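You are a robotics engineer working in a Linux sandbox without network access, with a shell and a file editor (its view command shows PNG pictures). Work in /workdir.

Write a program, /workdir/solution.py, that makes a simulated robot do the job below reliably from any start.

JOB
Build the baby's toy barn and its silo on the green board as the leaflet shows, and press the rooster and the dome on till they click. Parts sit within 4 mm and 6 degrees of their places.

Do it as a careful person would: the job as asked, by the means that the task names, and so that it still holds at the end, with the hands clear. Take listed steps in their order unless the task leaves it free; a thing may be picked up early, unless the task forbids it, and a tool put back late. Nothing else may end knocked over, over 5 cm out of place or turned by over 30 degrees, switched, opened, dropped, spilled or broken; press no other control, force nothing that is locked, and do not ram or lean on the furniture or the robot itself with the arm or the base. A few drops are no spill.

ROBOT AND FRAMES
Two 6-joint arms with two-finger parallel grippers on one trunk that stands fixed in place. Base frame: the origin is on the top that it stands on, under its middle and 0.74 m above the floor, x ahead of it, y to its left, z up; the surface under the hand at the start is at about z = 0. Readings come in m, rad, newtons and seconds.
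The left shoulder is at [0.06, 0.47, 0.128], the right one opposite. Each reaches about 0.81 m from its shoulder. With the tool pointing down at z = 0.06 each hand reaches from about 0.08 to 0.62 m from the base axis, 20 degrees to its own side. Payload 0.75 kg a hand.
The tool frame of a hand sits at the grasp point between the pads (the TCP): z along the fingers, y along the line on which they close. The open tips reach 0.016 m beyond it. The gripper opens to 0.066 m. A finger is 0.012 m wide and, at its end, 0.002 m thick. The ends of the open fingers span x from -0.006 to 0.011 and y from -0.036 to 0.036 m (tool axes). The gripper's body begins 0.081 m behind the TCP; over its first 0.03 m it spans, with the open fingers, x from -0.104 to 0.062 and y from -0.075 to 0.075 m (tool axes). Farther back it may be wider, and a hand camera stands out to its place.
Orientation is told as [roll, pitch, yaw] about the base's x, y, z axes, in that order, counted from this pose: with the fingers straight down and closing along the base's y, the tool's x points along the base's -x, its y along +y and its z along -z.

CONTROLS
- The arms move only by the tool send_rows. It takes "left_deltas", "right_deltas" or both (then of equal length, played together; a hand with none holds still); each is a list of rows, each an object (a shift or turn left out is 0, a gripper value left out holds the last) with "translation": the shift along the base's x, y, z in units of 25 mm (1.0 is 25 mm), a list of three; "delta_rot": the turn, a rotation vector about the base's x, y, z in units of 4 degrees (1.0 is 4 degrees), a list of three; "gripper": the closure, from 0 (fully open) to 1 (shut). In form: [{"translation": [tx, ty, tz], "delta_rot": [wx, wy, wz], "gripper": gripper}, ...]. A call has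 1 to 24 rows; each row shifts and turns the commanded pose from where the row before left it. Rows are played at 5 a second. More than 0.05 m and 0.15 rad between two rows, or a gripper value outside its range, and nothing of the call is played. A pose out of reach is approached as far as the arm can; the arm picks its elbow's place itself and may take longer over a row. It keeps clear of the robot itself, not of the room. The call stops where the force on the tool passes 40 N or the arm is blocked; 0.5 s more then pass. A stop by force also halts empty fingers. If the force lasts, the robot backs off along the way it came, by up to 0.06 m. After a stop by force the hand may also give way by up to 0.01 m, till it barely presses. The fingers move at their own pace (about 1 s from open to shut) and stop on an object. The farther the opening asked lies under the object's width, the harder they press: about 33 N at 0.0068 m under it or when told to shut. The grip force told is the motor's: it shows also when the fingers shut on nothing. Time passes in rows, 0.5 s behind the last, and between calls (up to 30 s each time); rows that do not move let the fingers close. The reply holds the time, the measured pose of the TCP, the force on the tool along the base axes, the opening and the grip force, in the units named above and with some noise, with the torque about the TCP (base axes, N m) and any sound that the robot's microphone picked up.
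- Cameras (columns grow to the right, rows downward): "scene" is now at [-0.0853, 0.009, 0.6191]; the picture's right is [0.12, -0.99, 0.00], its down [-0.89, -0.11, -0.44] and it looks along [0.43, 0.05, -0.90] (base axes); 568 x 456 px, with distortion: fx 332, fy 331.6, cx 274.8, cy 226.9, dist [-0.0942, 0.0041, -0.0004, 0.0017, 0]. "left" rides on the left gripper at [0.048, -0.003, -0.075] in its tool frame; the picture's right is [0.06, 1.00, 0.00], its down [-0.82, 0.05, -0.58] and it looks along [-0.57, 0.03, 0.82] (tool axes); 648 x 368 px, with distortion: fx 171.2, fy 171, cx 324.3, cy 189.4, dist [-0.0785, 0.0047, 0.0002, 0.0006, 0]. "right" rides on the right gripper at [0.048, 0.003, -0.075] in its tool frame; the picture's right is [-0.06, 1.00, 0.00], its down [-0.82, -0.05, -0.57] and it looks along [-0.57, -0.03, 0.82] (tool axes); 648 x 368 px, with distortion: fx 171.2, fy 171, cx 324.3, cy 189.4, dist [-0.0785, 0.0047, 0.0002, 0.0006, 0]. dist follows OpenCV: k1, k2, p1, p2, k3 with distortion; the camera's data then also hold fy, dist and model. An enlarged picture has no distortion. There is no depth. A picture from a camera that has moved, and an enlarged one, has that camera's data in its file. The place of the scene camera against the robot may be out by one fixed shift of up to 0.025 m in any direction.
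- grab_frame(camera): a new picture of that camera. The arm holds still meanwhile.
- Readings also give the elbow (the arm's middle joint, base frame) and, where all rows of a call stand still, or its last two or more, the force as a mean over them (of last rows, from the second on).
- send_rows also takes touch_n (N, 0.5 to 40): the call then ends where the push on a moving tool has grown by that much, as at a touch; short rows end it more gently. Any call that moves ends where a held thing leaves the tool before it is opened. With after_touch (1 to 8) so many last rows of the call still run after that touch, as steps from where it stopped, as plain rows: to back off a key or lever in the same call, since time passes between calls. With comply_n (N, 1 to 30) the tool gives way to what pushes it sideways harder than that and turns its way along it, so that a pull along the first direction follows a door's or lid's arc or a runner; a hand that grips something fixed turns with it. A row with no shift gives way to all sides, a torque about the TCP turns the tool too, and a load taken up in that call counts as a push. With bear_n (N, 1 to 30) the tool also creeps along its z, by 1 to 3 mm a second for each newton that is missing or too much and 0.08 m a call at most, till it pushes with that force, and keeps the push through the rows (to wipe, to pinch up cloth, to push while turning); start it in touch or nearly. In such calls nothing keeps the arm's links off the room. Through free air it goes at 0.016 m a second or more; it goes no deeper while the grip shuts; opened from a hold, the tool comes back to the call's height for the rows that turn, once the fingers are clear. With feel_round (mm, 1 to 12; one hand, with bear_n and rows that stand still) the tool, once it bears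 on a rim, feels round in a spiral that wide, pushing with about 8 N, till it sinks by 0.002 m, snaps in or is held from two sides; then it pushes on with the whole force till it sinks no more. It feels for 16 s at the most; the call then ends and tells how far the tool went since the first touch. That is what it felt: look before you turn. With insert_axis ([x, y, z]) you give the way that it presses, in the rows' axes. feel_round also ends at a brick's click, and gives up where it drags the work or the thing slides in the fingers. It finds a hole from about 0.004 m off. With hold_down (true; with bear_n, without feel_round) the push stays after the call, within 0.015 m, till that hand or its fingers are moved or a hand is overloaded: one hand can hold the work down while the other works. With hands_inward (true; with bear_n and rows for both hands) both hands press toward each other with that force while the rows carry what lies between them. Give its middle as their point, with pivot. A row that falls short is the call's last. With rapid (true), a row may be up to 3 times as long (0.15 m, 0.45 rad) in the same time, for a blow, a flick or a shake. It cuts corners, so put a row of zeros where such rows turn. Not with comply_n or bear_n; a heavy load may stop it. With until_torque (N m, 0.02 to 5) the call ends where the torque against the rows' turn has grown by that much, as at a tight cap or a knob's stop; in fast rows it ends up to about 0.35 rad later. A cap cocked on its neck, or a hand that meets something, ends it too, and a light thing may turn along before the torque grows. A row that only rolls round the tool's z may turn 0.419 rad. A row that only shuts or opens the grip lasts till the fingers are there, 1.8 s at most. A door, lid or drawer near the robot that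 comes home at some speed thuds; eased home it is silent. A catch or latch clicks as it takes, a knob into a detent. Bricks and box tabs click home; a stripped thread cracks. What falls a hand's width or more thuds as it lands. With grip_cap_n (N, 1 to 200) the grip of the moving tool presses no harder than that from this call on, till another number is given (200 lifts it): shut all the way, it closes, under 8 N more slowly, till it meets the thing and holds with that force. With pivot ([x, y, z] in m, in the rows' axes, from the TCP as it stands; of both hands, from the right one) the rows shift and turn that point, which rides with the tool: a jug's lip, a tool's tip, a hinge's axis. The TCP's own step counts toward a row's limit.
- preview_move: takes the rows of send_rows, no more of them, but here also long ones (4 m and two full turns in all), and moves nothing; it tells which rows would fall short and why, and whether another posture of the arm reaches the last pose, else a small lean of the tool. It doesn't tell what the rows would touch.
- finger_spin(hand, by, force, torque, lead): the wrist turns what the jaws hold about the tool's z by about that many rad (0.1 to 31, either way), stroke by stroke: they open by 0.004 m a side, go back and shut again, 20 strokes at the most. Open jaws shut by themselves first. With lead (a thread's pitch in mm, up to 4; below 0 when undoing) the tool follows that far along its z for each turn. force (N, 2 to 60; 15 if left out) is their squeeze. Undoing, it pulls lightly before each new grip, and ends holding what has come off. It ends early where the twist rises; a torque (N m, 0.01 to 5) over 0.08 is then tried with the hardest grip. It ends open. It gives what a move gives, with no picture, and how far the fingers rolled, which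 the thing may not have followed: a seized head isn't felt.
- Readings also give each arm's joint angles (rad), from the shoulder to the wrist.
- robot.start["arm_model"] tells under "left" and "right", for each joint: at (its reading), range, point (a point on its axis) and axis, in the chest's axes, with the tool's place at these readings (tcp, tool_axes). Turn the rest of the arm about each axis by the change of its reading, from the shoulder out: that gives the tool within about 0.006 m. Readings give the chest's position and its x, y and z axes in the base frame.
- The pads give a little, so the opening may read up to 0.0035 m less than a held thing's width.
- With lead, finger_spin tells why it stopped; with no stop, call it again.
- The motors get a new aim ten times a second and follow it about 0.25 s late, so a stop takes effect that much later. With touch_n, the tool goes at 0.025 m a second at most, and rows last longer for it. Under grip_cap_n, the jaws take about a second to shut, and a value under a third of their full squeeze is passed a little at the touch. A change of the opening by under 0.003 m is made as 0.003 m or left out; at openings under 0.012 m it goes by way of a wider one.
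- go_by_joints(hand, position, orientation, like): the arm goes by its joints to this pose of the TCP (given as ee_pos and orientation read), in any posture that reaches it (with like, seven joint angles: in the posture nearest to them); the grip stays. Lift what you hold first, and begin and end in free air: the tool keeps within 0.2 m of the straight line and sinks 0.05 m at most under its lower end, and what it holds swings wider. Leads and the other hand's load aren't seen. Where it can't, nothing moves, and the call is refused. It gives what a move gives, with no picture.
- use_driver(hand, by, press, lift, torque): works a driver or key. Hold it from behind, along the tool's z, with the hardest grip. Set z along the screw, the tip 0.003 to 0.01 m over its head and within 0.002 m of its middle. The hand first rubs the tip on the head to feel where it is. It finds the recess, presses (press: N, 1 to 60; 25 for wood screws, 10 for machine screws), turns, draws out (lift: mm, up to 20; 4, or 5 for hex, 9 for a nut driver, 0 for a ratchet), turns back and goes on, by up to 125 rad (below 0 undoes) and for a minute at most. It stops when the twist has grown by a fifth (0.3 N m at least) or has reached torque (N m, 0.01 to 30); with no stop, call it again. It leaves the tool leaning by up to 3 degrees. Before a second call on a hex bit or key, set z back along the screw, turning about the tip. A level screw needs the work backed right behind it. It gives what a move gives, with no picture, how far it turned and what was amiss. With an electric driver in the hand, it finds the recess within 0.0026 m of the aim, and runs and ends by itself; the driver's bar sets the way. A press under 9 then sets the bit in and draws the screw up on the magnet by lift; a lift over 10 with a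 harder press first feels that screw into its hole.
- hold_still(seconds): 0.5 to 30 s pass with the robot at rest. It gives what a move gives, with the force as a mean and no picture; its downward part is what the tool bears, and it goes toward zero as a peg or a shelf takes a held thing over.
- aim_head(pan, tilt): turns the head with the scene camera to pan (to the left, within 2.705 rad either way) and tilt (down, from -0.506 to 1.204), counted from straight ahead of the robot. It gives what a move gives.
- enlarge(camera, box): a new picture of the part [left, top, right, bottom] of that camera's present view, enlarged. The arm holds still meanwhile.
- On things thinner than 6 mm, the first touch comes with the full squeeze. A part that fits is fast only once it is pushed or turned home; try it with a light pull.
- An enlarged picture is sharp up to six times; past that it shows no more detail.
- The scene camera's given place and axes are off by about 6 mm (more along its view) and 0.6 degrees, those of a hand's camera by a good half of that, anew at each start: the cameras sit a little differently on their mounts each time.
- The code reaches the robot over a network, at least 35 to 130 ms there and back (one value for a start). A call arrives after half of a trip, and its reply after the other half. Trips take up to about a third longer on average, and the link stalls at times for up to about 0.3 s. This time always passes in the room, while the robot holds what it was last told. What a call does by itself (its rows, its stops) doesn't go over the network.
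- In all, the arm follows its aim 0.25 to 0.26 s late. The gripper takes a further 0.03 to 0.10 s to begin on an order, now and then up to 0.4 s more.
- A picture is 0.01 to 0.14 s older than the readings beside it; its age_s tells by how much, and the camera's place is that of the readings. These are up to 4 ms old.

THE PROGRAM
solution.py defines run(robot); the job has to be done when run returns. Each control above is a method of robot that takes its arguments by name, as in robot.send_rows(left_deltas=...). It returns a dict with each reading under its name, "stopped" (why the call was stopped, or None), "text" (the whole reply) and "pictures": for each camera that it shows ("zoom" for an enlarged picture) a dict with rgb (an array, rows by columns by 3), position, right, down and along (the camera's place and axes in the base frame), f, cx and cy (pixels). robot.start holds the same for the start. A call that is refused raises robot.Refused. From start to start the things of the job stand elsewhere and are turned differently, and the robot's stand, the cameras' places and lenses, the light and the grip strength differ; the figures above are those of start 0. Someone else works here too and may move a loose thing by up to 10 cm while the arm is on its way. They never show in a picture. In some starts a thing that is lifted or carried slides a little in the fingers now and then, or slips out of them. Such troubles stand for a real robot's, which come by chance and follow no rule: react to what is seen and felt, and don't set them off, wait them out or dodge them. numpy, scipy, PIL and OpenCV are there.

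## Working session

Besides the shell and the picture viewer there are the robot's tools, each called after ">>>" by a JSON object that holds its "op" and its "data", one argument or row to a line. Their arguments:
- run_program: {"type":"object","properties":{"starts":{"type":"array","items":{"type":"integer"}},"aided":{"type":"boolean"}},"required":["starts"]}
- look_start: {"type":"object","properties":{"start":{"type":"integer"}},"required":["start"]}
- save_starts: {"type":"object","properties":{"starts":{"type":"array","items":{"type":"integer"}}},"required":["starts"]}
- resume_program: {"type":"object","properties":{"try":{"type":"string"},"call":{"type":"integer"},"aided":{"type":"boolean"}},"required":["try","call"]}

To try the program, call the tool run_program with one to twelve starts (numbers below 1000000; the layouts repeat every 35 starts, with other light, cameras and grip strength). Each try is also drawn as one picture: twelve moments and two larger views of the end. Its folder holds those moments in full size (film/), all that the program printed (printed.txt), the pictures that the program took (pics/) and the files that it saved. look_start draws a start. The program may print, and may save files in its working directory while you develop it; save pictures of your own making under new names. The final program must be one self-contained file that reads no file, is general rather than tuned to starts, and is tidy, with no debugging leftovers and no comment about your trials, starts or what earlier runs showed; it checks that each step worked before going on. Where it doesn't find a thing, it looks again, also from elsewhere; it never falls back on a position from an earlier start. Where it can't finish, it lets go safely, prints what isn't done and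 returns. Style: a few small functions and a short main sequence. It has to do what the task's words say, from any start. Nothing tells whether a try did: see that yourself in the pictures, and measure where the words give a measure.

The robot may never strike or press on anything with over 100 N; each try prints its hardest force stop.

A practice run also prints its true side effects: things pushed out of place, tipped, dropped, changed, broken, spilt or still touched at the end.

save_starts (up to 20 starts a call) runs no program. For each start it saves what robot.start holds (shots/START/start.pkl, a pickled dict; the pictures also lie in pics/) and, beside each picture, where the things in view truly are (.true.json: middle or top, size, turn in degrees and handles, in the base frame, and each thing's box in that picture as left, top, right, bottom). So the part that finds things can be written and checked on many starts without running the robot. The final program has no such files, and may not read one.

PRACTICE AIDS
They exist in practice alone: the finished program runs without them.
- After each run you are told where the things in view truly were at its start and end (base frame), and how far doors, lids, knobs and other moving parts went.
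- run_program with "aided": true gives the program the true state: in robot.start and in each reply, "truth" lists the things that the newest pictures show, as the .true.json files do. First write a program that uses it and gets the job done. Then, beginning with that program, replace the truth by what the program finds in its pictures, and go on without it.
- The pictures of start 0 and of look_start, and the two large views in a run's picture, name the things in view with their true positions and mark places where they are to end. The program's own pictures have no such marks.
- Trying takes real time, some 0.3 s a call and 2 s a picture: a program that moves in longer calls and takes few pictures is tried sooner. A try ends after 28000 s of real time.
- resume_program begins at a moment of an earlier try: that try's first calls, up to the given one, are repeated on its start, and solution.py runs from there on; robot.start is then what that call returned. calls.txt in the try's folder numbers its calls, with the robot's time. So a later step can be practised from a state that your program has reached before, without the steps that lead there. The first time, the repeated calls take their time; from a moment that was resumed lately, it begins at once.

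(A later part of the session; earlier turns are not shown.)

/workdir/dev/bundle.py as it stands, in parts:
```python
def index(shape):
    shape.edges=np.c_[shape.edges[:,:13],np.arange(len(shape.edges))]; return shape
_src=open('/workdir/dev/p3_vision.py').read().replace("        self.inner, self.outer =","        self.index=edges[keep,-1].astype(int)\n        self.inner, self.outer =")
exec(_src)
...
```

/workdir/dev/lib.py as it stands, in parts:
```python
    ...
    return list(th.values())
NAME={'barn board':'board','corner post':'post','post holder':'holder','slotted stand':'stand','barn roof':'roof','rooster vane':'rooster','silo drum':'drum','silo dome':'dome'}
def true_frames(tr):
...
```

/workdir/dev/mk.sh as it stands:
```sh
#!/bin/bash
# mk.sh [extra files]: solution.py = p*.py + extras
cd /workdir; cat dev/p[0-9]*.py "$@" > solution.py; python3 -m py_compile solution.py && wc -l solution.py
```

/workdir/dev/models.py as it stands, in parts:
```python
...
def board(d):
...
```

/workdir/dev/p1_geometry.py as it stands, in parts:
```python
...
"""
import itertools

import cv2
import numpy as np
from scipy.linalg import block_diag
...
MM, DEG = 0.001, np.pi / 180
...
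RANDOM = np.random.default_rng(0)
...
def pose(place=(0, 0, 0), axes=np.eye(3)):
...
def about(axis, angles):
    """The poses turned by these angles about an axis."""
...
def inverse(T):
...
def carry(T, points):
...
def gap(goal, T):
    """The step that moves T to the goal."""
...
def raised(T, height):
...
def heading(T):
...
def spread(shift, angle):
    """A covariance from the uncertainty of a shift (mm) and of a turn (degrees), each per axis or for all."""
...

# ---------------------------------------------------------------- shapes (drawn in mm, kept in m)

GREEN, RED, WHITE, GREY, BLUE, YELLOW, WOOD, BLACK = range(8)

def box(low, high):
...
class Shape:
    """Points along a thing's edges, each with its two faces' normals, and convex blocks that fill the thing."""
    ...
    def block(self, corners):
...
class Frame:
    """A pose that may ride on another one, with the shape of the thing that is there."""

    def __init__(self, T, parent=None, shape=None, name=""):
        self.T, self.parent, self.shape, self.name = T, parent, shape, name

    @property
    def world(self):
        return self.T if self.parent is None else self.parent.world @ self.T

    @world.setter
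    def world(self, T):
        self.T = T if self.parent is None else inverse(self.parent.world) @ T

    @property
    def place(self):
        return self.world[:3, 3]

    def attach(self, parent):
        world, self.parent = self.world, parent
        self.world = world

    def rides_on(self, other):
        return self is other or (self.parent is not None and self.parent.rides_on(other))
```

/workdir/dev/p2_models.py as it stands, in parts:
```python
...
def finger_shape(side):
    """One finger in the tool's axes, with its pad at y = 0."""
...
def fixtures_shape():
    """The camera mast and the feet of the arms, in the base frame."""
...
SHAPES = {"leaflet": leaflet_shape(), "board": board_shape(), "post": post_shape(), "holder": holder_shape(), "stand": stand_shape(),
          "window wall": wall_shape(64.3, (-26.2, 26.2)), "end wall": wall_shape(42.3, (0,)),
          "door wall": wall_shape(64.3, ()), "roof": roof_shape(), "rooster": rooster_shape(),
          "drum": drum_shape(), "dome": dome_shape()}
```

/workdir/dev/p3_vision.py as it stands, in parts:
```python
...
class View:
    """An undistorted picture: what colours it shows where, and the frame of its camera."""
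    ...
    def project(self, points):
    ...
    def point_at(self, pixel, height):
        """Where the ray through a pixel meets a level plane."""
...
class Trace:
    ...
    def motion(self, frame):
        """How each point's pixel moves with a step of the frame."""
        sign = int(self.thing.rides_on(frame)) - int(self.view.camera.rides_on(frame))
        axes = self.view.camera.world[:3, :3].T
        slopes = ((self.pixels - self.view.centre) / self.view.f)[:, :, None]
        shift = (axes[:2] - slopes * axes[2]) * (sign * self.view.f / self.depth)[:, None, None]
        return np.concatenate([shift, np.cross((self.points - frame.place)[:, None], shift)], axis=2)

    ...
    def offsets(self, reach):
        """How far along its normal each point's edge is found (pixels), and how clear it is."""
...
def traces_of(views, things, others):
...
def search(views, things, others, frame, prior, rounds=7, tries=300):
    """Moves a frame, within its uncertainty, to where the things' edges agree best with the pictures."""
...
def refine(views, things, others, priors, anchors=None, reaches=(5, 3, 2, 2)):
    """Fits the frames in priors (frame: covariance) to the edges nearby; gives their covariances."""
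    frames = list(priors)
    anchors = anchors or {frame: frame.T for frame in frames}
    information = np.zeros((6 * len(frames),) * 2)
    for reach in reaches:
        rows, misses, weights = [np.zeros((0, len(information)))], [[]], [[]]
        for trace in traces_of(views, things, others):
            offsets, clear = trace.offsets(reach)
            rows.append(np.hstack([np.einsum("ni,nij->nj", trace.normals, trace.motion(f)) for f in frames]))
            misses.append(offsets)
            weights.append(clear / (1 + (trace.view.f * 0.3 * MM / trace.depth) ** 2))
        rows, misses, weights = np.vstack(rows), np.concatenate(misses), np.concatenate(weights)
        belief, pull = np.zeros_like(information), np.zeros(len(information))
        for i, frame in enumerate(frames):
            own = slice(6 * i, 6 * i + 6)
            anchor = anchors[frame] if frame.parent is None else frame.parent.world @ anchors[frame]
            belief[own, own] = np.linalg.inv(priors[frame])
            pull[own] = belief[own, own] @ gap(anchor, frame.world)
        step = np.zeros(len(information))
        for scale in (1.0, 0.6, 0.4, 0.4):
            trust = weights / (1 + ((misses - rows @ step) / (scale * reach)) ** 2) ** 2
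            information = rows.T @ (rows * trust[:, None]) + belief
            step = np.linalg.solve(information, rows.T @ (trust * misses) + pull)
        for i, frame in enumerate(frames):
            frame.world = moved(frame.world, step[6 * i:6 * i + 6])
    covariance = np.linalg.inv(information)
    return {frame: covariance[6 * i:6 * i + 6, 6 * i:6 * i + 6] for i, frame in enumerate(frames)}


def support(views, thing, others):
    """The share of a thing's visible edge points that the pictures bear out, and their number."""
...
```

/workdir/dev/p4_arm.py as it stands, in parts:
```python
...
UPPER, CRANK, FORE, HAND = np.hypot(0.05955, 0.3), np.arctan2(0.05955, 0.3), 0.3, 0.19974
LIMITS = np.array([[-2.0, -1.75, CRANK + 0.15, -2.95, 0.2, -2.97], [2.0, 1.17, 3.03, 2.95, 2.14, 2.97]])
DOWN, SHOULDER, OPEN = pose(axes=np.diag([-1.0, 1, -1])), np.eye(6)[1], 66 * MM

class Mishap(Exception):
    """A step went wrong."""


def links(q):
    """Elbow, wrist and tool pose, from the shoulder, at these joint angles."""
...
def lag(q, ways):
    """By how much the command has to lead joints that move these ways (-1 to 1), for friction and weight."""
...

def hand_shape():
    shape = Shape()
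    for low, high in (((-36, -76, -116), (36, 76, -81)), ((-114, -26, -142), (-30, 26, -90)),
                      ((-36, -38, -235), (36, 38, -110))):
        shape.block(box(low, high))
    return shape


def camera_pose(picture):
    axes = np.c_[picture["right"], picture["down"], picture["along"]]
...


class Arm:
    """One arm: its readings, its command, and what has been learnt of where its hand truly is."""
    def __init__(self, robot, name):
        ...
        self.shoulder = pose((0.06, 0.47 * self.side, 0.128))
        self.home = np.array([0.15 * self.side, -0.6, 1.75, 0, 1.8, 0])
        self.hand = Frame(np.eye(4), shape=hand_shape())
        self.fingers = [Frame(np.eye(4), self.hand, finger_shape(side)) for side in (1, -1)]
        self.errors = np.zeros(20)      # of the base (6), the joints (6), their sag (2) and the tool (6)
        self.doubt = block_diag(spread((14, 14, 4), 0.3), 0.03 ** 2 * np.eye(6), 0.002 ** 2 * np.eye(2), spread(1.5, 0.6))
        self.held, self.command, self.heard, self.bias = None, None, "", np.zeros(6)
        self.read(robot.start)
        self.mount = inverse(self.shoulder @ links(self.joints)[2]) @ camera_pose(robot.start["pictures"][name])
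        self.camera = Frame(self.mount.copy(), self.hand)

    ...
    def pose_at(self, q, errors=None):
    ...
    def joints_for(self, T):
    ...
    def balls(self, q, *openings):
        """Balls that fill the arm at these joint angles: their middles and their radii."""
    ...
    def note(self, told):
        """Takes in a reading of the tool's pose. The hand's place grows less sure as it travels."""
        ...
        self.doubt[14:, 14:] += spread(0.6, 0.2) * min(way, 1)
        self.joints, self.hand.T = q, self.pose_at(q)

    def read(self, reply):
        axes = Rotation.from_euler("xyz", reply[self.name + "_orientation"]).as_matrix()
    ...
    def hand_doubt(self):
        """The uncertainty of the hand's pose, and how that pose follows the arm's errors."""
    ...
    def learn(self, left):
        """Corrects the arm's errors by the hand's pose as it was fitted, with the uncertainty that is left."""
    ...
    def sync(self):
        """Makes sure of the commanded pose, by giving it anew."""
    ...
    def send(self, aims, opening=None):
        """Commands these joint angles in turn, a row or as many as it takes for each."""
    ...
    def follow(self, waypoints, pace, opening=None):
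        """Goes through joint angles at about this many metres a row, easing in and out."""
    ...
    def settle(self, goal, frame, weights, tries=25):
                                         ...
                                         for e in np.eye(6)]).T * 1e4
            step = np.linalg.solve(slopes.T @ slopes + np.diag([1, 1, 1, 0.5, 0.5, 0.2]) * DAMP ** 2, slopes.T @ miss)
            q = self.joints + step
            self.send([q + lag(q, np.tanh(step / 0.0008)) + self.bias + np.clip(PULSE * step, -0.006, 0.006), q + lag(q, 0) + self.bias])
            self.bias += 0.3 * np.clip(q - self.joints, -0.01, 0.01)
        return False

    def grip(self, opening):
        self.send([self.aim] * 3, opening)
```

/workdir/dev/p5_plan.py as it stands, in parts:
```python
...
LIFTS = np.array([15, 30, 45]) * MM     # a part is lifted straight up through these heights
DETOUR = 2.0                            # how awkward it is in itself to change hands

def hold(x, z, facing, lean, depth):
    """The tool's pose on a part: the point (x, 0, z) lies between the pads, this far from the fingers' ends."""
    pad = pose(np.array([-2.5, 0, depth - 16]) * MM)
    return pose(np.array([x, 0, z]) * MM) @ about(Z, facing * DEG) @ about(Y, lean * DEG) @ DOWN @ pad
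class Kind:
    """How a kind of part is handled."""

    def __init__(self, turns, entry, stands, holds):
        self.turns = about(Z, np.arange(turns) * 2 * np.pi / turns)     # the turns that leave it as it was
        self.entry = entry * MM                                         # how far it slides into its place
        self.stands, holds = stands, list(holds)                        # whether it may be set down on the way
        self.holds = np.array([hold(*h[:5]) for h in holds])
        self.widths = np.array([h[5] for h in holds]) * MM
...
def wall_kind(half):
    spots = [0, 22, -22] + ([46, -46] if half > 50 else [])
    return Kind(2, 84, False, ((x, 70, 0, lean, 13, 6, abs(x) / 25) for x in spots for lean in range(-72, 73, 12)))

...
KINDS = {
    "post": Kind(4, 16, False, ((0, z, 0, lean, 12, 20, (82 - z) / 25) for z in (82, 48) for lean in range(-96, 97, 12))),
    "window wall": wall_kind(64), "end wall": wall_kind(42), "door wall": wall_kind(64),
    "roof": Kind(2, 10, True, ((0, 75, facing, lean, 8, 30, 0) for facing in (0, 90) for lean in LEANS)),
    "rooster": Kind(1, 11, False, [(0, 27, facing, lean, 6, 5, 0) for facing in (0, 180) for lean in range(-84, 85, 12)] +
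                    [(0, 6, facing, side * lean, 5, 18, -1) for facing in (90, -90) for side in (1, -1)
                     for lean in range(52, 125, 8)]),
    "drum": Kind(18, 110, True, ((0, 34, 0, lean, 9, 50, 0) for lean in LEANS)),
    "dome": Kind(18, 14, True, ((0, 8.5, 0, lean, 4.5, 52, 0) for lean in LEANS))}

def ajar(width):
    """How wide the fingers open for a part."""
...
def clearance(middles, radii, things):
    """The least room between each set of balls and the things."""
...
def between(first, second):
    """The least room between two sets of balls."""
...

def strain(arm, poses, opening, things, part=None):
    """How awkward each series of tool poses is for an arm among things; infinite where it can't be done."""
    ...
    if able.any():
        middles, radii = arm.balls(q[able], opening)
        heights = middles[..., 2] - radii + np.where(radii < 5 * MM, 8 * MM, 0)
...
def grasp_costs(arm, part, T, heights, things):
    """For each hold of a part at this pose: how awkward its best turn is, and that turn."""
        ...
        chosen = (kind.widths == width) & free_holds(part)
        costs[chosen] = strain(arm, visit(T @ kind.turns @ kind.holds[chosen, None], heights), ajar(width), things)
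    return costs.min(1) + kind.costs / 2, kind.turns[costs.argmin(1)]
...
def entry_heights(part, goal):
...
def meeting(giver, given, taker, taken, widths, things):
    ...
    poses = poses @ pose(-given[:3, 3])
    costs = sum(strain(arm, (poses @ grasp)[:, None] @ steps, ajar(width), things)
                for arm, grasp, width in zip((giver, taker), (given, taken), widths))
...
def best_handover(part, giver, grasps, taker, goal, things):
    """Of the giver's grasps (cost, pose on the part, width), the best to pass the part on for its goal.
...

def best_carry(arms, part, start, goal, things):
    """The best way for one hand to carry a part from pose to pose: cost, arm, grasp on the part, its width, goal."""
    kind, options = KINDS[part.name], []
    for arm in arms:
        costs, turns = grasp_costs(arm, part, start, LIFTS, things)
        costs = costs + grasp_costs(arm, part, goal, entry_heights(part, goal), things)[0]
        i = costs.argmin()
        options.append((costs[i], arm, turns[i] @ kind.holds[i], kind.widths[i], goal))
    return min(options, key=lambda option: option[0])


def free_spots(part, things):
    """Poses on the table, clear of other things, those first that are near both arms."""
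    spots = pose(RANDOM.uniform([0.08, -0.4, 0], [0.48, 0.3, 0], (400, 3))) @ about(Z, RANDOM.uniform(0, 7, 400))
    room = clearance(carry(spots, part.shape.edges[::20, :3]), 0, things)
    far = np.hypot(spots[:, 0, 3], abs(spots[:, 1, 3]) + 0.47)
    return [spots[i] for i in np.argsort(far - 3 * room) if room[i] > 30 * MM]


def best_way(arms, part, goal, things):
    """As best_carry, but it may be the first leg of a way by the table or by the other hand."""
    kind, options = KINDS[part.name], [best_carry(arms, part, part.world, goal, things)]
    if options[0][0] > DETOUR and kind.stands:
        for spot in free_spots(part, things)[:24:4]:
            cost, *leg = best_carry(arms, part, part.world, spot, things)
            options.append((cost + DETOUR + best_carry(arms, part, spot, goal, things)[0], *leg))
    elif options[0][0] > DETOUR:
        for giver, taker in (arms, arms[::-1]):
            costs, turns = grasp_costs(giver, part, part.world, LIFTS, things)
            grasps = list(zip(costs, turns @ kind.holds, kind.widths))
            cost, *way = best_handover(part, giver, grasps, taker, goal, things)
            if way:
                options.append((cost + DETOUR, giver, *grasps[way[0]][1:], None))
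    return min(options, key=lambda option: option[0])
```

```bash
cd /workdir; python3 - <<'E'
p='/workdir/dev/p4_arm.py'; s=open(p).read()
s=s.replace('''            step = np.linalg.solve(slopes.T @ slopes + np.diag([1, 1, 1, 0.5, 0.5, 0.2]) * DAMP ** 2, slopes.T @ miss)
            q = self.joints + step
            self.send([q + lag(q, np.tanh(step / 0.0008)) + self.bias + np.clip(PULSE * step, -0.006, 0.006), q + lag(q, 0) + self.bias])
''','''            step = np.linalg.solve(slopes.T @ slopes + np.diag([9, 9, 9, 4, 4, 2]) * 1e4, slopes.T @ miss)
            q = self.joints + step
            pulse = lag(q, np.tanh(step / 0.0008)) + np.clip(0.7 * step, -0.006, 0.006)
            self.send(q + self.bias + [pulse, lag(q, 0)])
''')
s=s.replace('''    def grip(self, opening):''','''    def arc(self, q, height):
        """The joint angles at which the shoulder alone has raised the hand by this much from q."""
        return q - SHOULDER * height / np.hypot(*links(q)[2][:2, 3])

    def sink(self, depth):
        """Lowers the hand by the shoulder alone, which leaves the other joints as they were set."""
        q, aim = self.joints, self.aim.copy()
        aim[1] = (q + lag(q, 1))[1] + self.bias[1]
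        self.send([aim + self.arc(q, -share * depth) - q for share in (0.3, 0.7, 1, 1)])

    def grip(self, opening):''')
s=s.replace('''        self.fingers = [Frame(np.eye(4), self.hand, finger_shape(side)) for side in (1, -1)]
''','''        self.fingers = [Frame(np.eye(4), self.hand, finger_shape(side)) for side in (1, -1)]
        self.forearm = Frame(np.eye(4), shape=solid(((-42, -36, -330), (42, 36, 35))))
''')
s=s.replace('self.hand = Frame(np.eye(4), shape=hand_shape())','self.hand = Frame(np.eye(4), shape=solid(*HAND_BOXES))')
a=s.index('def hand_shape'); b=s.index('def camera_pose')
s=s[:a]+'''def solid(*boxes):
    shape = Shape()
    for low, high in boxes:
        shape.block(box(low, high))
    return shape


'''+s[b:]
s=s.replace('''

class Mishap''','''HAND_BOXES = ((-36, -76, -116), (36, 76, -81)), ((-114, -26, -142), (-30, 26, -90)), ((-36, -38, -235), (36, 38, -110))


class Mishap''',1)
s=s.replace('''        self.joints, self.hand.T = q, self.pose_at(q)
''','''        self.joints, self.hand.T = q, self.pose_at(q)
        self.forearm.T = pose(carry(self.hand.T, -HAND * Z)) @ about(Z, q[0]) @ about(Y, q[1] + q[2])
''')
open(p,'w').write(s)

p='/workdir/dev/p1_geometry.py'; s=open(p).read()
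s=s.replace('''

# ---------------------------------------------------------------- shapes''','''

def play(frame, pivot, shift, angle):
    """The covariance of a frame that may shift and turn this much in the axes of a pivot, and about it."""
    axes = pivot[:3, :3]
    lever = np.block([[axes, np.cross(axes.T, frame.place - pivot[:3, 3]).T], [np.zeros((3, 3)), axes]])
    return lever @ spread(shift, angle) @ lever.T


# ---------------------------------------------------------------- shapes''',1)
s=s.replace('''    def rides_on(self, other):''','''    @property
    def corners(self):
        return carry(self.world, np.vstack(self.shape.corners))

    def rides_on(self, other):''')
open(p,'w').write(s)

p='/workdir/dev/p3_vision.py'; s=open(p).read()
s+='''

def silhouette(view, things, scale=1.0):
    """A mask of where the things lie in a view."""
    mask = np.zeros(np.rint(view.size[::-1] * scale).astype(int), np.uint8)
    for thing in things:
        for corners in thing.shape.corners:
            pixels, depth = view.project(carry(thing.world, corners))
            if depth.min() > 0.02:
                cv2.fillConvexPoly(mask, cv2.convexHull(np.rint((pixels + 0.5) * scale - 0.5).astype(np.int32)), 1)
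    return mask


def guesses(view, root, members, colour, rests, known):
    """Poses of a frame on the table at which its members cover a patch of their colour, the likeliest first."""
    patch = view.colours[..., colour] * (1 - cv2.dilate(silhouette(view, known), np.ones((3, 3), np.uint8)))
    _, _, facts, centres = cv2.connectedComponentsWithStats((patch > 0.5).astype(np.uint8))
    root.world = np.eye(4)
    corners = np.vstack([member.corners for member in members])
    middle, size = (corners.min(0) + corners.max(0)) / 2, np.linalg.norm(np.ptp(corners, axis=0))
    places, found = [], []
    for blob in 1 + np.argsort(-facts[1:, cv2.CC_STAT_AREA])[:40]:
        place = view.point_at(centres[blob], middle[2])
        span = size * view.f / view.project(place)[1]
        if (len(places) == 5 or facts[blob, cv2.CC_STAT_AREA] < (span / 12) ** 2 or not on_table(place)
                or any(np.linalg.norm(place - other) < size / 3 for other in places)):
            continue
        places.append(place)
        scale = min(1.0, 60 / span)
        small = cv2.resize(patch, np.rint(view.size * scale).astype(int), interpolation=cv2.INTER_AREA)
        for rest in rests:
            height = carry(rest, middle)[2]
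            centre = view.point_at(centres[blob], height)
            root.world = pose(centre - carry(rest, middle)) @ rest
            mask = silhouette(view, members, scale)
            if mask.sum() > 8:
                score, shift = best_shift(small, mask, int(span * scale / 2))
                found.append((score, pose(view.point_at(centres[blob] + shift / scale, height) - centre) @ root.world))
    return [T for score, T in sorted(found, key=lambda guess: -guess[0]) if score > 0.15]


def best_shift(patch, mask, reach):
    """The shift of a mask by which it covers the patch best and its surroundings least, and how well."""
    mask, patch = np.pad(mask, reach + 3), np.pad(patch, reach + 3)
    band = cv2.dilate(mask, np.ones((7, 7), np.uint8))
    x, y, w, h = cv2.boundingRect(band)
    kernel = (mask / mask.sum() - 0.8 * (band - mask) / (band - mask).sum())[y:y + h, x:x + w].astype(np.float32)
    scores = cv2.matchTemplate(patch[y - reach:y + h + reach, x - reach:x + w + reach], kernel, cv2.TM_CCORR)
    _, score, _, place = cv2.minMaxLoc(scores)
    return score, np.array(place) - reach


def on_table(place):
    return -0.06 < place[0] < 0.72 and abs(place[1]) < 0.76
'''
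s=s.replace('''            rows.append(np.hstack([np.einsum("ni,nij->nj", trace.normals, trace.motion(f)) for f in frames]))''','''            rows.append(np.hstack([np.einsum("ni,nij->nj", trace.normals, trace.motion(f)) for f in frames]))''')
s=s.replace('''        axes = self.view.camera.world[:3, :3].T
''','''        if not sign:
            return np.zeros((len(self.points), 2, 6))
        axes = self.view.camera.world[:3, :3].T
''')
open(p,'w').write(s)

p='/workdir/dev/p5_plan.py'; s=open(p).read()
s=s.replace('def strain(arm, poses, opening, things, part=None):','def strain(arm, poses, width, things):')
s=s.replace('middles, radii = arm.balls(q[able], opening)','middles, radii = arm.balls(q[able], width, ajar(width))')
s=s.replace('heights), ajar(width), things)','heights), width, things)').replace('@ steps, ajar(width), things)','@ steps, width, things)')
a=s.index('def best_carry(')
s=s[:a]+'''def best_carry(arms, part, start, goal, things):
    """The best leg by which one hand carries a part from pose to pose."""
    kind, legs = KINDS[part.name], []
    for arm in arms:
        costs, turns = grasp_costs(arm, part, start, LIFTS, things)
        costs = costs + grasp_costs(arm, part, goal, entry_heights(part, goal), things)[0]
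        i = costs.argmin()
        legs.append(Leg(costs[i], part, arm, turns[i] @ kind.holds[i], kind.widths[i], False, None))
    return min(legs, key=price)


def best_leg(arms, part, goal, things):
    """The best leg to a goal, in one hand or from hand to hand."""
    kind, legs = KINDS[part.name], [best_carry(arms, part, part.world, goal, things)]
    for giver, taker in (arms, arms[::-1]) if kind.passes and legs[0].cost > DETOUR + 1 else ():
        costs, turns = grasp_costs(giver, part, part.world, LIFTS, things)
        grasps = list(zip(costs, turns @ kind.holds, kind.widths))
        cost, *way = best_handover(part, giver, grasps, taker, goal, things)
        if way:
            legs.append(Leg(cost + DETOUR, part, giver, *grasps[way[0]][1:], True, None))
    return min(legs, key=price)


def free_spots(part, things):
    """Poses on the table, clear of other things, those first that are near both arms."""
    spots = pose(RANDOM.uniform([0.08, -0.4, 0], [0.48, 0.3, 0], (400, 3))) @ about(Z, RANDOM.uniform(0, 7, 400))
    room = clearance(carry(spots, part.shape.edges[::20, :3]), 0, things)
    far = np.hypot(spots[:, 0, 3], abs(spots[:, 1, 3]) + 0.47)
    return [spots[i] for i in np.argsort(far - 3 * room) if room[i] > 30 * MM]


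def best_way(arms, part, goal, things):
    """The best leg to a goal, or to a spot on the table from which the part is better taken there."""
    kind, legs = KINDS[part.name], [best_leg(arms, part, goal, things)]
    for spot in free_spots(part, things)[:24:4] if legs[0].cost > kind.patience else ():
        more = DETOUR + best_carry(arms, part, spot, goal, things).cost
        if more < min(legs, key=price).cost:
            leg = best_leg(arms, part, spot, things)
            legs.append(leg._replace(cost=leg.cost + more, spot=spot))
    return min(legs, key=price)


def route(arm, goal, opening, things, other):
    """Joint angles by which an arm, with what it holds, keeps clear on its way to the goal."""
    load = carry(arm.held.T, arm.held.shape.edges[::7, :3]) if arm.held else np.zeros((1, 3))
    still = other.balls(other.joints, other.width)

    def room(q):
        middles, radii = arm.balls(q, opening, arm.width)
        middles = np.concatenate([middles, carry(arm.pose_at(q), load)], -2)
        radii = np.r_[radii, np.zeros(len(load))]
        return np.min([clearance(middles, radii, things), (middles[..., 2] - radii).min(-1),
                       between((middles, radii), still) - 10 * MM], axis=0)

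    ends = np.array([arm.joints, goal])
    at_ends, best = room(ends), (-np.inf, None)
    for attempt in range(150):
        vias = ends + RANDOM.normal(0, 0.004 * max(attempt - 8, 0), (2, 6))
        vias[:, 1] -= RANDOM.uniform(0, min(0.06 * attempt, 0.6), 2)
        path = np.vstack([ends[0], np.clip(vias, *LIMITS), goal])
        q = np.concatenate([np.linspace(a, b, int(abs(a - b).max() / 0.035) + 2) for a, b in zip(path, path[1:])])
        places = links(q)[2][:, None, :3, 3]
        wanted = (at_ends - 2 * MM + 0.2 * np.linalg.norm(places - places[[0, -1], 0], axis=-1)).min(1)
        spare = (room(q) - np.minimum(wanted, 35 * MM - attempt * 0.1 * MM)).min()
        best = max(best, (spare, path[1:]), key=lambda way: way[0])
        if spare >= 0:
            break
    if best[0] < -6 * MM:
        raise Mishap(f"the {arm.name} arm has no clear way")
    return best[1]
'''
s=s.replace('''    def __init__(self, turns, entry, stands, holds):''','''    def __init__(self, turns, entry, passes, patience, holds):''')
s=s.replace('''        self.stands, holds = stands, list(holds)                        # whether it may be set down on the way
''','''        self.passes = passes                                            # whether it can go from hand to hand
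        self.patience = patience                                        # past this cost it may rest on the table
        holds = list(holds)
''')
s=s.replace('Kind(2, 84, False, (','Kind(2, 84, True, np.inf, (').replace('Kind(4, 16, False, (','Kind(4, 16, True, 20, (').replace('Kind(2, 10, True, (','Kind(2, 10, False, 3, (').replace('Kind(1, 11, False, [','Kind(1, 11, True, 14, [').replace('Kind(18, 110, True, (','Kind(18, 110, False, 3, (').replace('Kind(18, 14, True, (','Kind(18, 14, False, 5, (')
s=s.replace('''

def hold(x''','''
# One carry of a part: who takes it and how, whether it then changes hands, and the spot where it rests, if any.
Leg = namedtuple("Leg", "cost part arm grasp width passed spot")
price = attrgetter("cost")


def hold(x''',1)
open(p,'w').write(s)
p='/workdir/dev/p1_geometry.py'; s=open(p).read()
s=s.replace('import itertools\n','import itertools\nfrom collections import namedtuple\nfrom operator import attrgetter\n')
open(p,'w').write(s)
E
cat > dev/p6_bench.py <<'E'


# ---------------------------------------------------------------- seeing where things are

UPRIGHT, HEAD_TILT = [np.eye(4)], 0.95
COLOURS = {"leaflet": WHITE, "board": GREEN, "stand": RED, "holder": WHITE, "roof": GREY, "drum": BLUE, "dome": WHITE,
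           "rooster": YELLOW, "post": WHITE, "window wall": RED, "end wall": RED, "door wall": RED}
CONTENTS = {"stand": [(name, (0, y, 8)) for name, y in
                      (("door wall", -75), ("end wall", -25), ("end wall", 25), ("window wall", 75))],
            "holder": [("post", (0, y, 5)) for y in (-84, -28, 28, 84)]}
SIDES = {"rooster": (100, -100, 0), "post": (90, 0), "drum": (0, 90)}


class Unfinished(Exception):
    """The job can't be carried on."""


def resting_poses(root):
    """The ways in which a thing may lie on the table."""
    tipped = about(X, np.array(SIDES.get(root.name, [0])) * DEG)
    lowest = carry(tipped, np.vstack(root.shape.corners))[..., 2].min(1)
    yaws = about(Z, np.arange(0, 360 if root.name in ("stand", "rooster", "board", "leaflet") else 180, 10) * DEG)
    return [yaw @ T for T in raised(tipped, -lowest)
            for yaw in yaws[:1 if root.name in ("drum", "dome") and T[2, 2] > 0.9 else None]]


class Bench:
    """The robot and what it knows of the things before it."""

    def __init__(self, robot):
        self.robot, self.arms = robot, [Arm(robot, "left"), Arm(robot, "right")]
        self.level, self.head = np.eye(4), np.eye(4)        # the head camera's error, and its pose as told
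        self.things, self.board = [Frame(np.eye(4), shape=fixtures_shape())], None

    def other(self, arm):
        return self.arms[arm is self.arms[0]]

    def but(self, *parts):
        return [thing for thing in self.things if thing not in parts]

    def on(self, *frames):
        return [thing for thing in self.things if any(thing.rides_on(frame) for frame in frames)]

    def screens(self):
        """All that may hide a thing."""
        return self.things + [frame for arm in self.arms for frame in (arm.hand, arm.forearm, *arm.fingers)]

    # -- pictures

    def view(self, arm, points=None):
        """A picture by an arm's camera, or by the head's for None, enlarged round the points if they are in sight."""
        name = arm.name if arm else "scene"
        lens = self.robot.start["pictures"][name]
        size = np.array(lens["rgb"].shape[1::-1])
        low, high = np.zeros(2), size
        if points is not None:
            local = carry(inverse(arm.camera.world if arm else self.level @ self.head), points)
            slopes = local[:, :2] / np.maximum(local[:, 2:], 0.01)
            squares = np.minimum((slopes ** 2).sum(1, keepdims=True), 5)
            pixels = slopes * (1 + squares * (lens["dist"][0] + squares * lens["dist"][1])) * lens["f"]
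            pixels += [lens["cx"], lens["cy"]]
            low, high = np.maximum(pixels.min(0) - 7, 0), np.minimum(pixels.max(0) + 7, size)
            if (high - low).min() < 16:
                return None
            span = size * np.clip(((high - low) / size).max(), 1 / 6, 1)
            low = np.clip((low + high - span) / 2, 0, size - span)
            high = low + span
        picture = self.robot.enlarge(camera=name, box=[int(round(v)) for v in (*low, *high)])["pictures"]["zoom"]
        if arm:
            arm.note(camera_pose(picture) @ inverse(arm.mount))
            return View(picture, arm.camera)
        self.head = camera_pose(picture)
        return View(picture, Frame(self.level @ self.head))

    def turn_head(self, pan):
        self.robot.aim_head(pan=pan, tilt=HEAD_TILT)
        return self.view(None)

    def look(self, arm, loose, *patches):
        """Fits the hand, and the loose frames (frame: covariance), to pictures of these patches of points."""
        far = [view for view in [self.view(None, np.vstack(patches))] if view]
        near = [view for view in (self.view(arm, points) for points in patches) if view]
        views, screens, doubt = far + near, self.screens(), arm.hand_doubt()[0]
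        anchors = {frame: frame.T.copy() for frame in (arm.hand, *loose)}
        free = [frame for frame in loose if not frame.rides_on(arm.hand)]
        if free:
            search(far, self.on(free[0]), screens, free[0], loose[free[0]])
            search(near, self.on(*free), screens, arm.hand, doubt + spread(1 if far else 4, 0.2))
        for frame, prior in loose.items():
            search(views, self.on(frame), screens, frame, prior, rounds=5, tries=200)
        left = refine(views, self.on(*loose), screens, {arm.hand: doubt, **loose}, anchors)
        arm.learn(left[arm.hand])
        return views

    def shows(self, views, thing):
        """Whether the pictures bear out that a thing is where it is thought to be."""
        share, count = support(views, thing, self.screens())
        return share > 0.45 and count > 15

    # -- finding things

    def spot(self, root, wide, arm=None):
        """Looks for a thing, with what it carries, in a wide picture and then closely. Tells if it is there."""
        group, was = self.on(root), root.T
        members = [thing for thing in group if thing is not root] if root.name in CONTENTS else [root]
        known = [thing for thing in self.things[1:] if thing not in group and thing is not self.board]
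        recipe = root, members or [root], COLOURS[root.name] if members else WOOD, resting_poses(root), known
        prior, tried = spread((7, 7, 3 if self.board else 12), (0.6, 0.6, 6)), []
        for T in guesses(wide, *recipe):
            if len(tried) == 4 or any(np.linalg.norm(T[:3, 3] - place) < 0.06 for place in tried):
                continue
            tried.append(T[:3, 3])
            root.world = T
            points = np.vstack([thing.corners for thing in group])
            close, fits = self.view(arm, np.vstack([points + 0.015, points - 0.015])), []
            for T in guesses(close, *recipe)[:4] if close else ():
                root.world = T
                search([close], group, self.screens(), root, prior)
                refine([close], group, self.screens(), {root: prior})
                shares, counts = np.array([support([close], thing, self.screens()) for thing in group]).T
                fits.append((shares @ counts / (counts.sum() + 15), root.T))
            if fits and max(share for share, _ in fits) > 0.5:
                root.T = max(fits, key=lambda fit: fit[0])[1]
                return True
        root.T = was
        return False

    def discover(self, name, wide, arm=None):
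        """Adds one more thing of this name to those known, if the picture shows one."""
        root = Frame(np.eye(4), None, SHAPES[name], name)
        group = [root] + [Frame(pose(np.array(p) * MM), root, SHAPES[n], n) for n, p in CONTENTS.get(name, ())]
        self.things += group
        if self.spot(root, wide, arm):
            return root
        self.things = self.but(*group)
        return None

    def find_board(self):
        """Finds the board, and by it how the head camera stands over the table."""
        for pan in (0, 0.5, -0.5):
            self.board = self.board or self.discover("board", self.turn_head(pan))
        if not self.board:
            raise Unfinished("the board was not found")
        flat = pose(self.board.place * [1, 1, 0]) @ about(Z, heading(self.board.world))
        self.level, self.board.T = flat @ inverse(self.board.T), flat

    def survey(self, names):
        """Finds these things with the head camera, turning it as needed. Gives the names of those not found."""
        for pan in (0, -0.55, 0.55):
            wide = self.turn_head(pan)
            names = [name for name in names if not self.discover(name, wide)]
            if not names:
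                break
        self.turn_head(0)
        return names

    # -- moving about

    def travel(self, arm, q, opening=None):
        way = route(arm, q, arm.width if opening is None else opening, self.but(arm.held), self.other(arm))
        arm.follow(way, 36 * MM, opening)

    def go_home(self, arm):
        if abs(arm.joints - arm.home).max() > 0.1:
            self.travel(arm, arm.home)

    def viewpoints(self, arm, place, distance, count):
        """Joint angles, unlike each other, from which an arm's camera looks at a place."""
        yaws, leans = RANDOM.uniform([-np.pi, -0.3], [np.pi, 0.9], (150, 2)).T
        poses = pose(place) @ about(Z, yaws) @ about(Y, -leans) @ pose(distance * Z) @ DOWN @ about(Y, 0.6)
        poses = poses @ about(Y, -0.25) @ inverse(pose(arm.mount[:3, 3]))
        costs = strain(arm, poses[:, None], OPEN, self.things) + 20 * np.maximum(0.2 - poses[:, 2, 3], 0)
        q, chosen = arm.joints_for(poses), []
        for _ in range(count):
            best = np.argmin(costs + 0.2 * abs(q[:, 5]))
            if np.isfinite(costs[best]):
                chosen.append(q[best])
                costs = costs + 3 * np.exp(-((q - q[best]) ** 2).sum(1) / 0.6)
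        return sorted(chosen, key=lambda joints: joints[5])

    def calibrate(self, arm):
        """Learns how the camera sits on the hand, by the fingertips, and the arm's errors, by the board."""
        views, prior = [self.view(arm, carry(arm.hand.T, box((-8, -42, -14), (16, 42, 20)) * MM))], spread(4, 0.01)
        search(views, arm.fingers, [], arm.camera, prior)
        refine(views, arm.fingers, [], {arm.camera: prior})
        for q in self.viewpoints(arm, self.board.place, 0.32, 4):
            self.travel(arm, q)
            self.look(arm, {self.board: spread(0.5, 0.1)}, self.board.corners)
        self.go_home(arm)
E
cat > dev/x_debug.py <<'E'


# ================================================================ development only
import pickle, time as _time
np.set_printoptions(precision=1, suppress=True, linewidth=200)
def st(d): return np.r_[d[:3]/MM,d[3:]/DEG]
def overlay(view,things,others):
    im=view.rgb[...,::-1].copy()
    for t in traces_of([view],things,others):
        off,cl=t.offsets(3)
        for p,o,c in zip(t.pixels,off,cl):
            cv2.circle(im,(int(p[0]*16),int(p[1]*16)),12,(0,255,0) if c>0 and abs(o)<1.2 else (0,255,255) if c>0 else (255,0,255),-1,cv2.LINE_AA,4)
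    return im
class Spy:
    def __init__(s,robot): s.r=robot; s.start=robot.start; s.Refused=robot.Refused; s.n=0; s.t=0; s.truth={}; s.pics=[]
    def __getattr__(s,name):
        def call(**k):
            r=getattr(s.r,name)(**k); s.n+=1; s.t=r.get('t',s.t); s.last=r
            if r.get('stopped'): print('  STOPPED',r['text'][:300].replace('\n',' | '))
            for line in r['text'].split('\n'):
                if 'sound' in line.lower() or 'hear' in line.lower() or 'click' in line.lower() or 'thud' in line.lower(): print('  SOUND',line)
            if 'truth' in r: s.truth=r['truth']
            if name=='enlarge': s.pics.append(r['pictures']['zoom'])
            return r
        return call
_n=[0]
def _frames(b):
    fs=b.screens()+[a.camera for a in b.arms]
    return fs
_look=Bench.look
def look(self,arm,loose,*patches):
    before={f:f.T.copy() for f in (arm.hand,*loose)}; t0=_time.process_time(); self.robot.pics.clear()
    snap=pickle.dumps(dict(frames=[(f.name,f.T,_frames(self).index(f.parent) if f.parent else None) for f in _frames(self)],loose=[(_frames(self).index(f),c) for f,c in loose.items()],
        arms=[{k:v for k,v in a.__dict__.items() if isinstance(v,(np.ndarray,float))} for a in self.arms],arm=arm.name,level=self.level,head=self.head,patches=patches))
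    views=_look(self,arm,loose,*patches); _n[0]+=1
    ims=[overlay(v,self.on(*loose),self.screens()) for v in views]
    if ims:
        h=max(i.shape[0] for i in ims); cv2.imwrite(f'L{_n[0]:03d}.jpg',np.hstack([np.pad(i,((0,h-i.shape[0]),(0,0),(0,0))) for i in ims]),[1,88])
    pickle.dump((snap,[dict(p,rgb=cv2.imencode('.jpg',p['rgb'],[1,96])[1]) for p in self.robot.pics]),open(f'L{_n[0]:03d}.pkl','wb'))
    s=f'L{_n[0]:03d} c{self.robot.n} t{self.robot.t:.0f} {arm.name[0]} cpu{_time.process_time()-t0:.1f} hand{st(gap(arm.hand.T,before[arm.hand]))}'
    for f in loose: s+=f' {f.name[:5]}{st(gap(f.T,before[f]))}'+'%.2f/%d'%support(views,f,self.screens())
    print(s.replace('  ',' ').replace('[ ','['),flush=True)
    return views
Bench.look=look
NAME={'barn board':'board','corner post':'post','post holder':'holder','slotted stand':'stand','barn roof':'roof','rooster vane':'rooster','silo drum':'drum','silo dome':'dome','barn leaflet':'leaflet'}
_spot=Bench.spot
def spot(self,root,wide,arm=None):
    t0=_time.process_time(); self.robot.pics.clear(); ok=_spot(self,root,wide,arm); _n[0]+=1
    print(f'S{_n[0]:03d} c{self.robot.n}',root.name,ok,root.place*1000,'yaw %.1f'%(heading(root.world)/DEG),'pics',len(self.robot.pics),'cpu %.1f'%(_time.process_time()-t0),flush=True)
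    if self.robot.pics:
        p=self.robot.pics[-1]; v=View(p,arm.camera if arm else Frame(self.level@camera_pose(p)))
        cv2.imwrite(f'S{_n[0]:03d}.jpg',overlay(v,self.on(root),self.screens()),[1,88])
    return ok
Bench.spot=spot
_run=run
def run(robot): _run(Spy(robot))
E
cat > dev/x_survey.py <<'E'


def run(robot):
    bench = Bench(robot)
    for arm in bench.arms:
        arm.sync()
        arm.follow([arm.arc(arm.joints, 0.1), arm.home], 36 * MM, OPEN)
    bench.find_board()
    print('level',st(gap(bench.level@bench.head,bench.head)))
    print('missing',bench.survey(["leaflet", "stand", "holder", "roof", "drum", "drum", "dome", "rooster"]))
    for arm in bench.arms:
        bench.calibrate(arm)
        print('mount',st(gap(arm.camera.T,arm.mount)),'errors',arm.errors*1000,np.sqrt(np.diag(arm.doubt))*1000)
E
dev/mk.sh dev/x_survey.py dev/x_debug.py
```

```text
1307 solution.py
```

```bash
cd /workdir; python3 - <<'E'
p='/workdir/dev/p6_bench.py'; s=open(p).read()
s=s.replace('''@ DOWN @ about(Y, 0.6)
        poses = poses @ about(Y, -0.25) @ inverse(pose(arm.mount[:3, 3]))''','''@ DOWN
        poses = poses @ about(Y, 0.17) @ pose(-arm.mount[:3, 3])''')
open(p,'w').write(s)
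E
dev/mk.sh dev/x_survey.py dev/x_debug.py
```

```text
1307 solution.py
```

>>> {"op": "run_program", "data": {
  "starts": [29,6],
  "aided": true
}}

```text
start 29: the program ran to its end; ended at 81 s after 96 calls; force stops 0; side effects: none; picture: runs/011_start29/film.png
truly, at the start (base frame, m): barn board middle [0.237, -0.015, 0.065], turned -90.0 degrees; window wall middle [0.386, 0.237, 0.05], turned -85.0 degrees; end wall middle [0.336, 0.233, 0.05], turned -85.0 degrees; end wall middle [0.286, 0.229, 0.05], turned -85.0 degrees; door wall middle [0.237, 0.225, 0.05], turned -85.0 degrees; corner post middle [0.271, 0.364, 0.055], turned -84.0 degrees; corner post middle [0.327, 0.37, 0.055], turned -84.0 degrees; corner post middle [0.383, 0.376, 0.055], turned -84.0 degrees; corner post middle [0.438, 0.382, 0.055], turned -84.0 degrees; barn roof middle [0.39, -0.315, 0.049], turned -90.0 degrees; silo drum middle [0.138, -0.219, 0.024], turned -143.0 degrees; silo drum middle [0.393, -0.061, 0.024], turned -56.0 degrees; rooster vane middle [0.53, -0.243, 0.006], turned 92.0 degrees; silo dome middle [0.193, -0.324, 0.017], turned -96.0 degrees; slotted stand middle [0.311, 0.231, 0.011], turned -85.0 degrees; barn leaflet middle [0.595, 0.049, 0.133], turned -91.0 degrees
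truly, at the end (base frame, m): barn board middle [0.237, -0.015, 0.065], turned -90.0 degrees; window wall middle [0.386, 0.237, 0.05], turned -85.0 degrees; end wall middle [0.336, 0.233, 0.05], turned -85.0 degrees; end wall middle [0.286, 0.229, 0.05], turned -85.0 degrees; door wall middle [0.237, 0.225, 0.05], turned -85.0 degrees; corner post middle [0.271, 0.364, 0.055], turned -84.0 degrees; corner post middle [0.327, 0.37, 0.055], turned -84.0 degrees; corner post middle [0.383, 0.376, 0.055], turned -84.0 degrees; corner post middle [0.438, 0.382, 0.055], turned -84.0 degrees; barn roof middle [0.39, -0.315, 0.049], turned -90.0 degrees; silo drum middle [0.138, -0.219, 0.024], turned -143.0 degrees; silo drum middle [0.393, -0.061, 0.024], turned -56.0 degrees; rooster vane middle [0.53, -0.243, 0.006], turned 92.0 degrees; silo dome middle [0.193, -0.324, 0.017], turned -96.0 degrees; post holder middle [0.355, 0.373, 0.01], turned -84.0 degrees; slotted stand middle [0.311, 0.231, 0.011], turned -85.0 degrees
  33.5] yaw -89.5 pics 1 cpu 0.4
level [ -0.6  -3.  -33.5   0.3  -0.1   0. ]
S003 c18 leaflet False [0. 0. 0.] yaw 0.0 pics 4 cpu 0.2
S004 c22 stand False [0. 0. 0.] yaw 0.0 pics 4 cpu 0.9
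S005 c26 holder False [0. 0. 0.] yaw 0.0 pics 4 cpu 0.9
S006 c30 roof False [0. 0. 0.] yaw 0.0 pics 4 cpu 0.4
S007 c32 drum False [0. 0. 0.] yaw 0.0 pics 2 cpu 0.2
S008 c34 drum False [0. 0. 0.] yaw 0.0 pics 2 cpu 0.2
S009 c38 dome False [0. 0. 0.] yaw 0.0 pics 4 cpu 0.2
S010 c39 rooster False [0. 0. 0.] yaw 0.0 pics 1 cpu 0.3
S011 c45 leaflet False [0. 0. 0.] yaw 0.0 pics 4 cpu 0.4
S012 c49 stand False [0. 0. 0.] yaw 0.0 pics 4 cpu 0.9
S013 c53 holder False [0. 0. 0.] yaw 0.0 pics 4 cpu 3.7
S014 c54 roof True [ 383.2 -313.6   -4.8] yaw 90.2 pics 1 cpu 0.8
S015 c55 drum True [385.4 -60.2  -6.9] yaw -0.5 pics 1 cpu 0.3
S016 c56 drum True [ 131.5 -218.4   -6. ] yaw 1.2 pics 1 cpu 0.3
S017 c57 dome True [ 185.8 -322.9   -4.3] yaw 1.0 pics 1 cpu 0.1
S018 c58 rooster True [ 495.9 -240.     4.6] yaw 91.4 pics 1 cpu 0.5
S019 c63 leaflet True [639.4 617.7   1.5] yaw 0.3 pics 3 cpu 0.7
S020 c64 stand True [312.6 225.2  -3.7] yaw -85.2 pics 1 cpu 1.3
S021 c65 holder True [357.6 368.6  -5.9] yaw 96.2 pics 1 cpu 1.3
missing []
L022 c71 t42 l cpu0.3 hand[-4.1 -13.9 -1.  -1.8 -0.2 -0.7] board[0. 0. 0. 0. 0. 0.]0.99/521
L023 c74 t46 l cpu0.3 hand[-1.  1.4 -1. -0. -0.6 0. ] board[0. -0.1 0.1 0.  0.  0. ]0.96/414
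L024 c77 t49 l cpu0.2 hand[-1.1 -1. -0.6 0.1 -0.1 -0. ] board[0. -0. 0. 0. -0. -0.]0.94/523
L025 c80 t53 l cpu0.2 hand[-0.7 -0.6 -0.1 -0.1 -0.3 0. ] board[0.  0.1 0.  0.  0. -0. ]0.98/477
mount [-3.9 -0.4  2.5  0.   0.  -0. ] errors [ -5.7  -6.   -1.8  -0.8   1.5   0.    0.5   2.1  -3.6   2.4 -33.7   3.6  -0.2  -0.    0.9  -0.4   0.5  -1.4   1.3   0. ] [ 3.   2.2  2.3  4.5  3.3  5.2  8.1  8.6  8.   2.7  5.1 12.2  0.9  2.   1.1  1.1  1.6  5.5  5.7 12.1]
L026 c86 t66 r cpu0.3 hand[0.7 -8.6 1.3 0.9 3.1 -1.3] board[-0. 0. -0. -0. -0. 0.]0.91/523
L027 c89 t70 r cpu0.3 hand[-0.8 0.6 -0.5 -0.8 0.5 -0.2] board[0. -0. -0. 0. -0. 0.]1.00/459
L028 c92 t73 r cpu0.3 hand[-2. -1.1 -1.  0.2 -0.2 -0.2] board[0.  0.1 0.1 -0.  0.  0. ]0.97/553
L029 c95 t77 r cpu0.3 hand[1.2 -0.5 -0.2 0.3 0.2 0.1] board[0. 0. -0. -0. 0. -0.]1.00/516
mount [ 3.3  1.9  2.  -0.   0.   0. ] errors [  5.9  -9.8  -1.    1.4  -1.5  -0.4 -12.5   9.9 -10.6  58.3  23.9  16.4  -0.3  -0.    0.4  -0.1   0.2   7.7   3.3   1.1] [ 2.9  1.9  2.3  4.4  3.3  5.2  7.8  8.3  8.8  3.   5.6 12.   0.9  2.   1.   1.   1.6  4.9  4.9 11.8]

start 6: the program ran to its end; ended at 81 s after 98 calls; force stops 0; side effects: none; picture: runs/011_start6/film.png
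truly, at the start (base frame, m): barn board middle [0.228, -0.067, 0.065], turned -28.0 degrees; window wall middle [0.318, 0.183, 0.05], turned -85.0 degrees; end wall middle [0.269, 0.179, 0.05], turned -85.0 degrees; end wall middle [0.219, 0.175, 0.05], turned -85.0 degrees; door wall middle [0.169, 0.171, 0.05], turned -85.0 degrees; corner post middle [0.15, 0.321, 0.055], turned -71.0 degrees; corner post middle [0.202, 0.339, 0.055], turned -71.0 degrees; corner post middle [0.255, 0.357, 0.055], turned -71.0 degrees; corner post middle [0.308, 0.376, 0.055], turned -71.0 degrees; barn roof middle [0.433, -0.37, 0.049], turned -127.0 degrees; silo drum middle [0.241, -0.455, 0.024], turned -72.0 degrees; silo drum middle [0.039, -0.277, 0.024], turned -13.0 degrees; rooster vane middle [0.228, -0.367, 0.006], turned 51.0 degrees; silo dome middle [0.18, -0.616, 0.017], turned 64.0 degrees; slotted stand middle [0.244, 0.177, 0.011], turned -85.0 degrees; barn leaflet middle [0.561, -0.007, 0.133], turned -80.0 degrees
truly, at the end (base frame, m): barn board middle [0.228, -0.067, 0.065], turned -28.0 degrees; window wall middle [0.318, 0.183, 0.05], turned -85.0 degrees; end wall middle [0.269, 0.179, 0.05], turned -85.0 degrees; end wall middle [0.219, 0.175, 0.05], turned -85.0 degrees; door wall middle [0.169, 0.171, 0.05], turned -85.0 degrees; corner post middle [0.15, 0.321, 0.055], turned -71.0 degrees; corner post middle [0.202, 0.339, 0.055], turned -71.0 degrees; corner post middle [0.255, 0.357, 0.055], turned -71.0 degrees; corner post middle [0.308, 0.376, 0.055], turned -71.0 degrees; barn roof middle [0.433, -0.37, 0.049], turned -127.0 degrees; silo drum middle [0.241, -0.455, 0.024], turned -72.0 degrees; silo drum middle [0.039, -0.277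, 0.024], turned -13.0 degrees; rooster vane middle [0.228, -0.367, 0.006], turned 51.0 degrees; silo dome middle [0.18, -0.616, 0.017], turned 64.0 degrees; post holder middle [0.229, 0.348, 0.01], turned -71.0 degrees
55.1  11.8] yaw -27.3 pics 1 cpu 0.3
level [  3.4   1.2 -10.3  -0.1   0.3  -0. ]
S003 c19 leaflet False [0. 0. 0.] yaw 0.0 pics 4 cpu 0.4
S004 c23 stand False [0. 0. 0.] yaw 0.0 pics 4 cpu 1.1
S005 c27 holder False [0. 0. 0.] yaw 0.0 pics 4 cpu 1.0
S006 c31 roof False [0. 0. 0.] yaw 0.0 pics 4 cpu 0.4
S007 c33 drum False [0. 0. 0.] yaw 0.0 pics 2 cpu 0.2
S008 c35 drum False [0. 0. 0.] yaw 0.0 pics 2 cpu 0.2
S009 c38 dome False [0. 0. 0.] yaw 0.0 pics 3 cpu 0.1
S010 c39 rooster False [0. 0. 0.] yaw 0.0 pics 1 cpu 0.3
S011 c45 leaflet False [0. 0. 0.] yaw 0.0 pics 4 cpu 0.9
S012 c49 stand False [0. 0. 0.] yaw 0.0 pics 4 cpu 1.2
S013 c53 holder False [0. 0. 0.] yaw 0.0 pics 4 cpu 1.7
S014 c54 roof True [ 446.4 -368.1   -1.8] yaw 53.2 pics 1 cpu 0.7
S015 c55 drum True [  51.6 -276.4   -3.7] yaw -0.6 pics 1 cpu 0.3
S016 c56 drum True [ 254.1 -453.8   -2.8] yaw -2.0 pics 1 cpu 0.3
S017 c57 dome True [ 192.4 -612.9    0.9] yaw 0.9 pics 1 cpu 0.2
S018 c58 rooster True [ 221.8 -347.7    8.1] yaw 50.7 pics 1 cpu 0.5
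S019 c64 leaflet True [572.8 456.1   0.8] yaw 41.9 pics 4 cpu 0.7
S020 c65 stand True [253.2 189.   -4.4] yaw -85.0 pics 1 cpu 1.3
S021 c66 holder True [238.  361.3  -4.9] yaw 109.5 pics 1 cpu 1.1
missing []
L022 c73 t44 l cpu0.3 hand[6.6 16.4 -6. -1.2 5.  4.1] board[-0. -0. 0. 0. -0. -0.]0.95/477
L023 c76 t47 l cpu0.3 hand[1. -0.2 1.6 -1.3 0.  0.4] board[-0.1 -0.  0.1 0. -0.  0. ]0.89/559
L024 c79 t50 l cpu0.3 hand[-0. -1.5 1.6 -0.1 0.3 -0. ] board[-0.  0. -0.1 -0. -0.  0. ]0.90/558
L025 c82 t55 l cpu0.3 hand[1.3 1.6 -0.8 -0.5 0.2 -0.2] board[-0.1 -0.  0.1 0.  0.  0. ]0.99/454
mount [ 2.2  0.7  3.7  0.  -0.  -0. ] errors [  7.   15.9  -1.4  -1.8   0.1   1.   33.8  -2.9   5.2 -88.9  -7.4 -44.5  -0.7   0.2   1.2  -0.2  -0.1  -6.1  -0.9  -6.7] [ 3.4  2.3  2.3  4.6  3.6  5.2  8.2  9.4  9.8  3.4  5.  12.4  1.1  2.   1.1  1.1  1.8  5.8  5.9 12.3]
L026 c88 t69 r cpu0.3 hand[10.5 7.3 0.9 -0.  2.4 -0. ] board[-0. -0. -0. 0. -0. -0.]0.97/435
L027 c91 t72 r cpu0.3 hand[0.1 -0.9 -2.3 0.1 0.6 0.1] board[-0. -0. 0. -0. -0. 0.]0.99/508
L028 c94 t74 r cpu0.3 hand[0.4 -0.4 0.4 -0.3 0.2 0.1] board[-0.  0.1 -0.1 0. -0. -0. ]0.98/464
L029 c97 t77 r cpu0.3 hand[-0.1 -0.1 -0.3 -0.  0.1 0.1] board[0. -0.  0.1 -0.  0.  0. ]0.96/558
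mount [-2.  -1.1  6.3 -0.   0.   0. ] errors [17.2  8.4 -1.8  0.6  1.  -0.1 -2.6 -5.1  4.8 27.4 23.1 11.   0.2 -0.1  0.9 -0.3  0.5 -5.5  2.8  2.3] [ 2.8  2.2  2.4  4.6  3.9  5.2  8.2  6.2  8.3  2.9  5.6 12.3  0.8  2.   1.3  1.4  1.5  6.   5.6 12.2]
```

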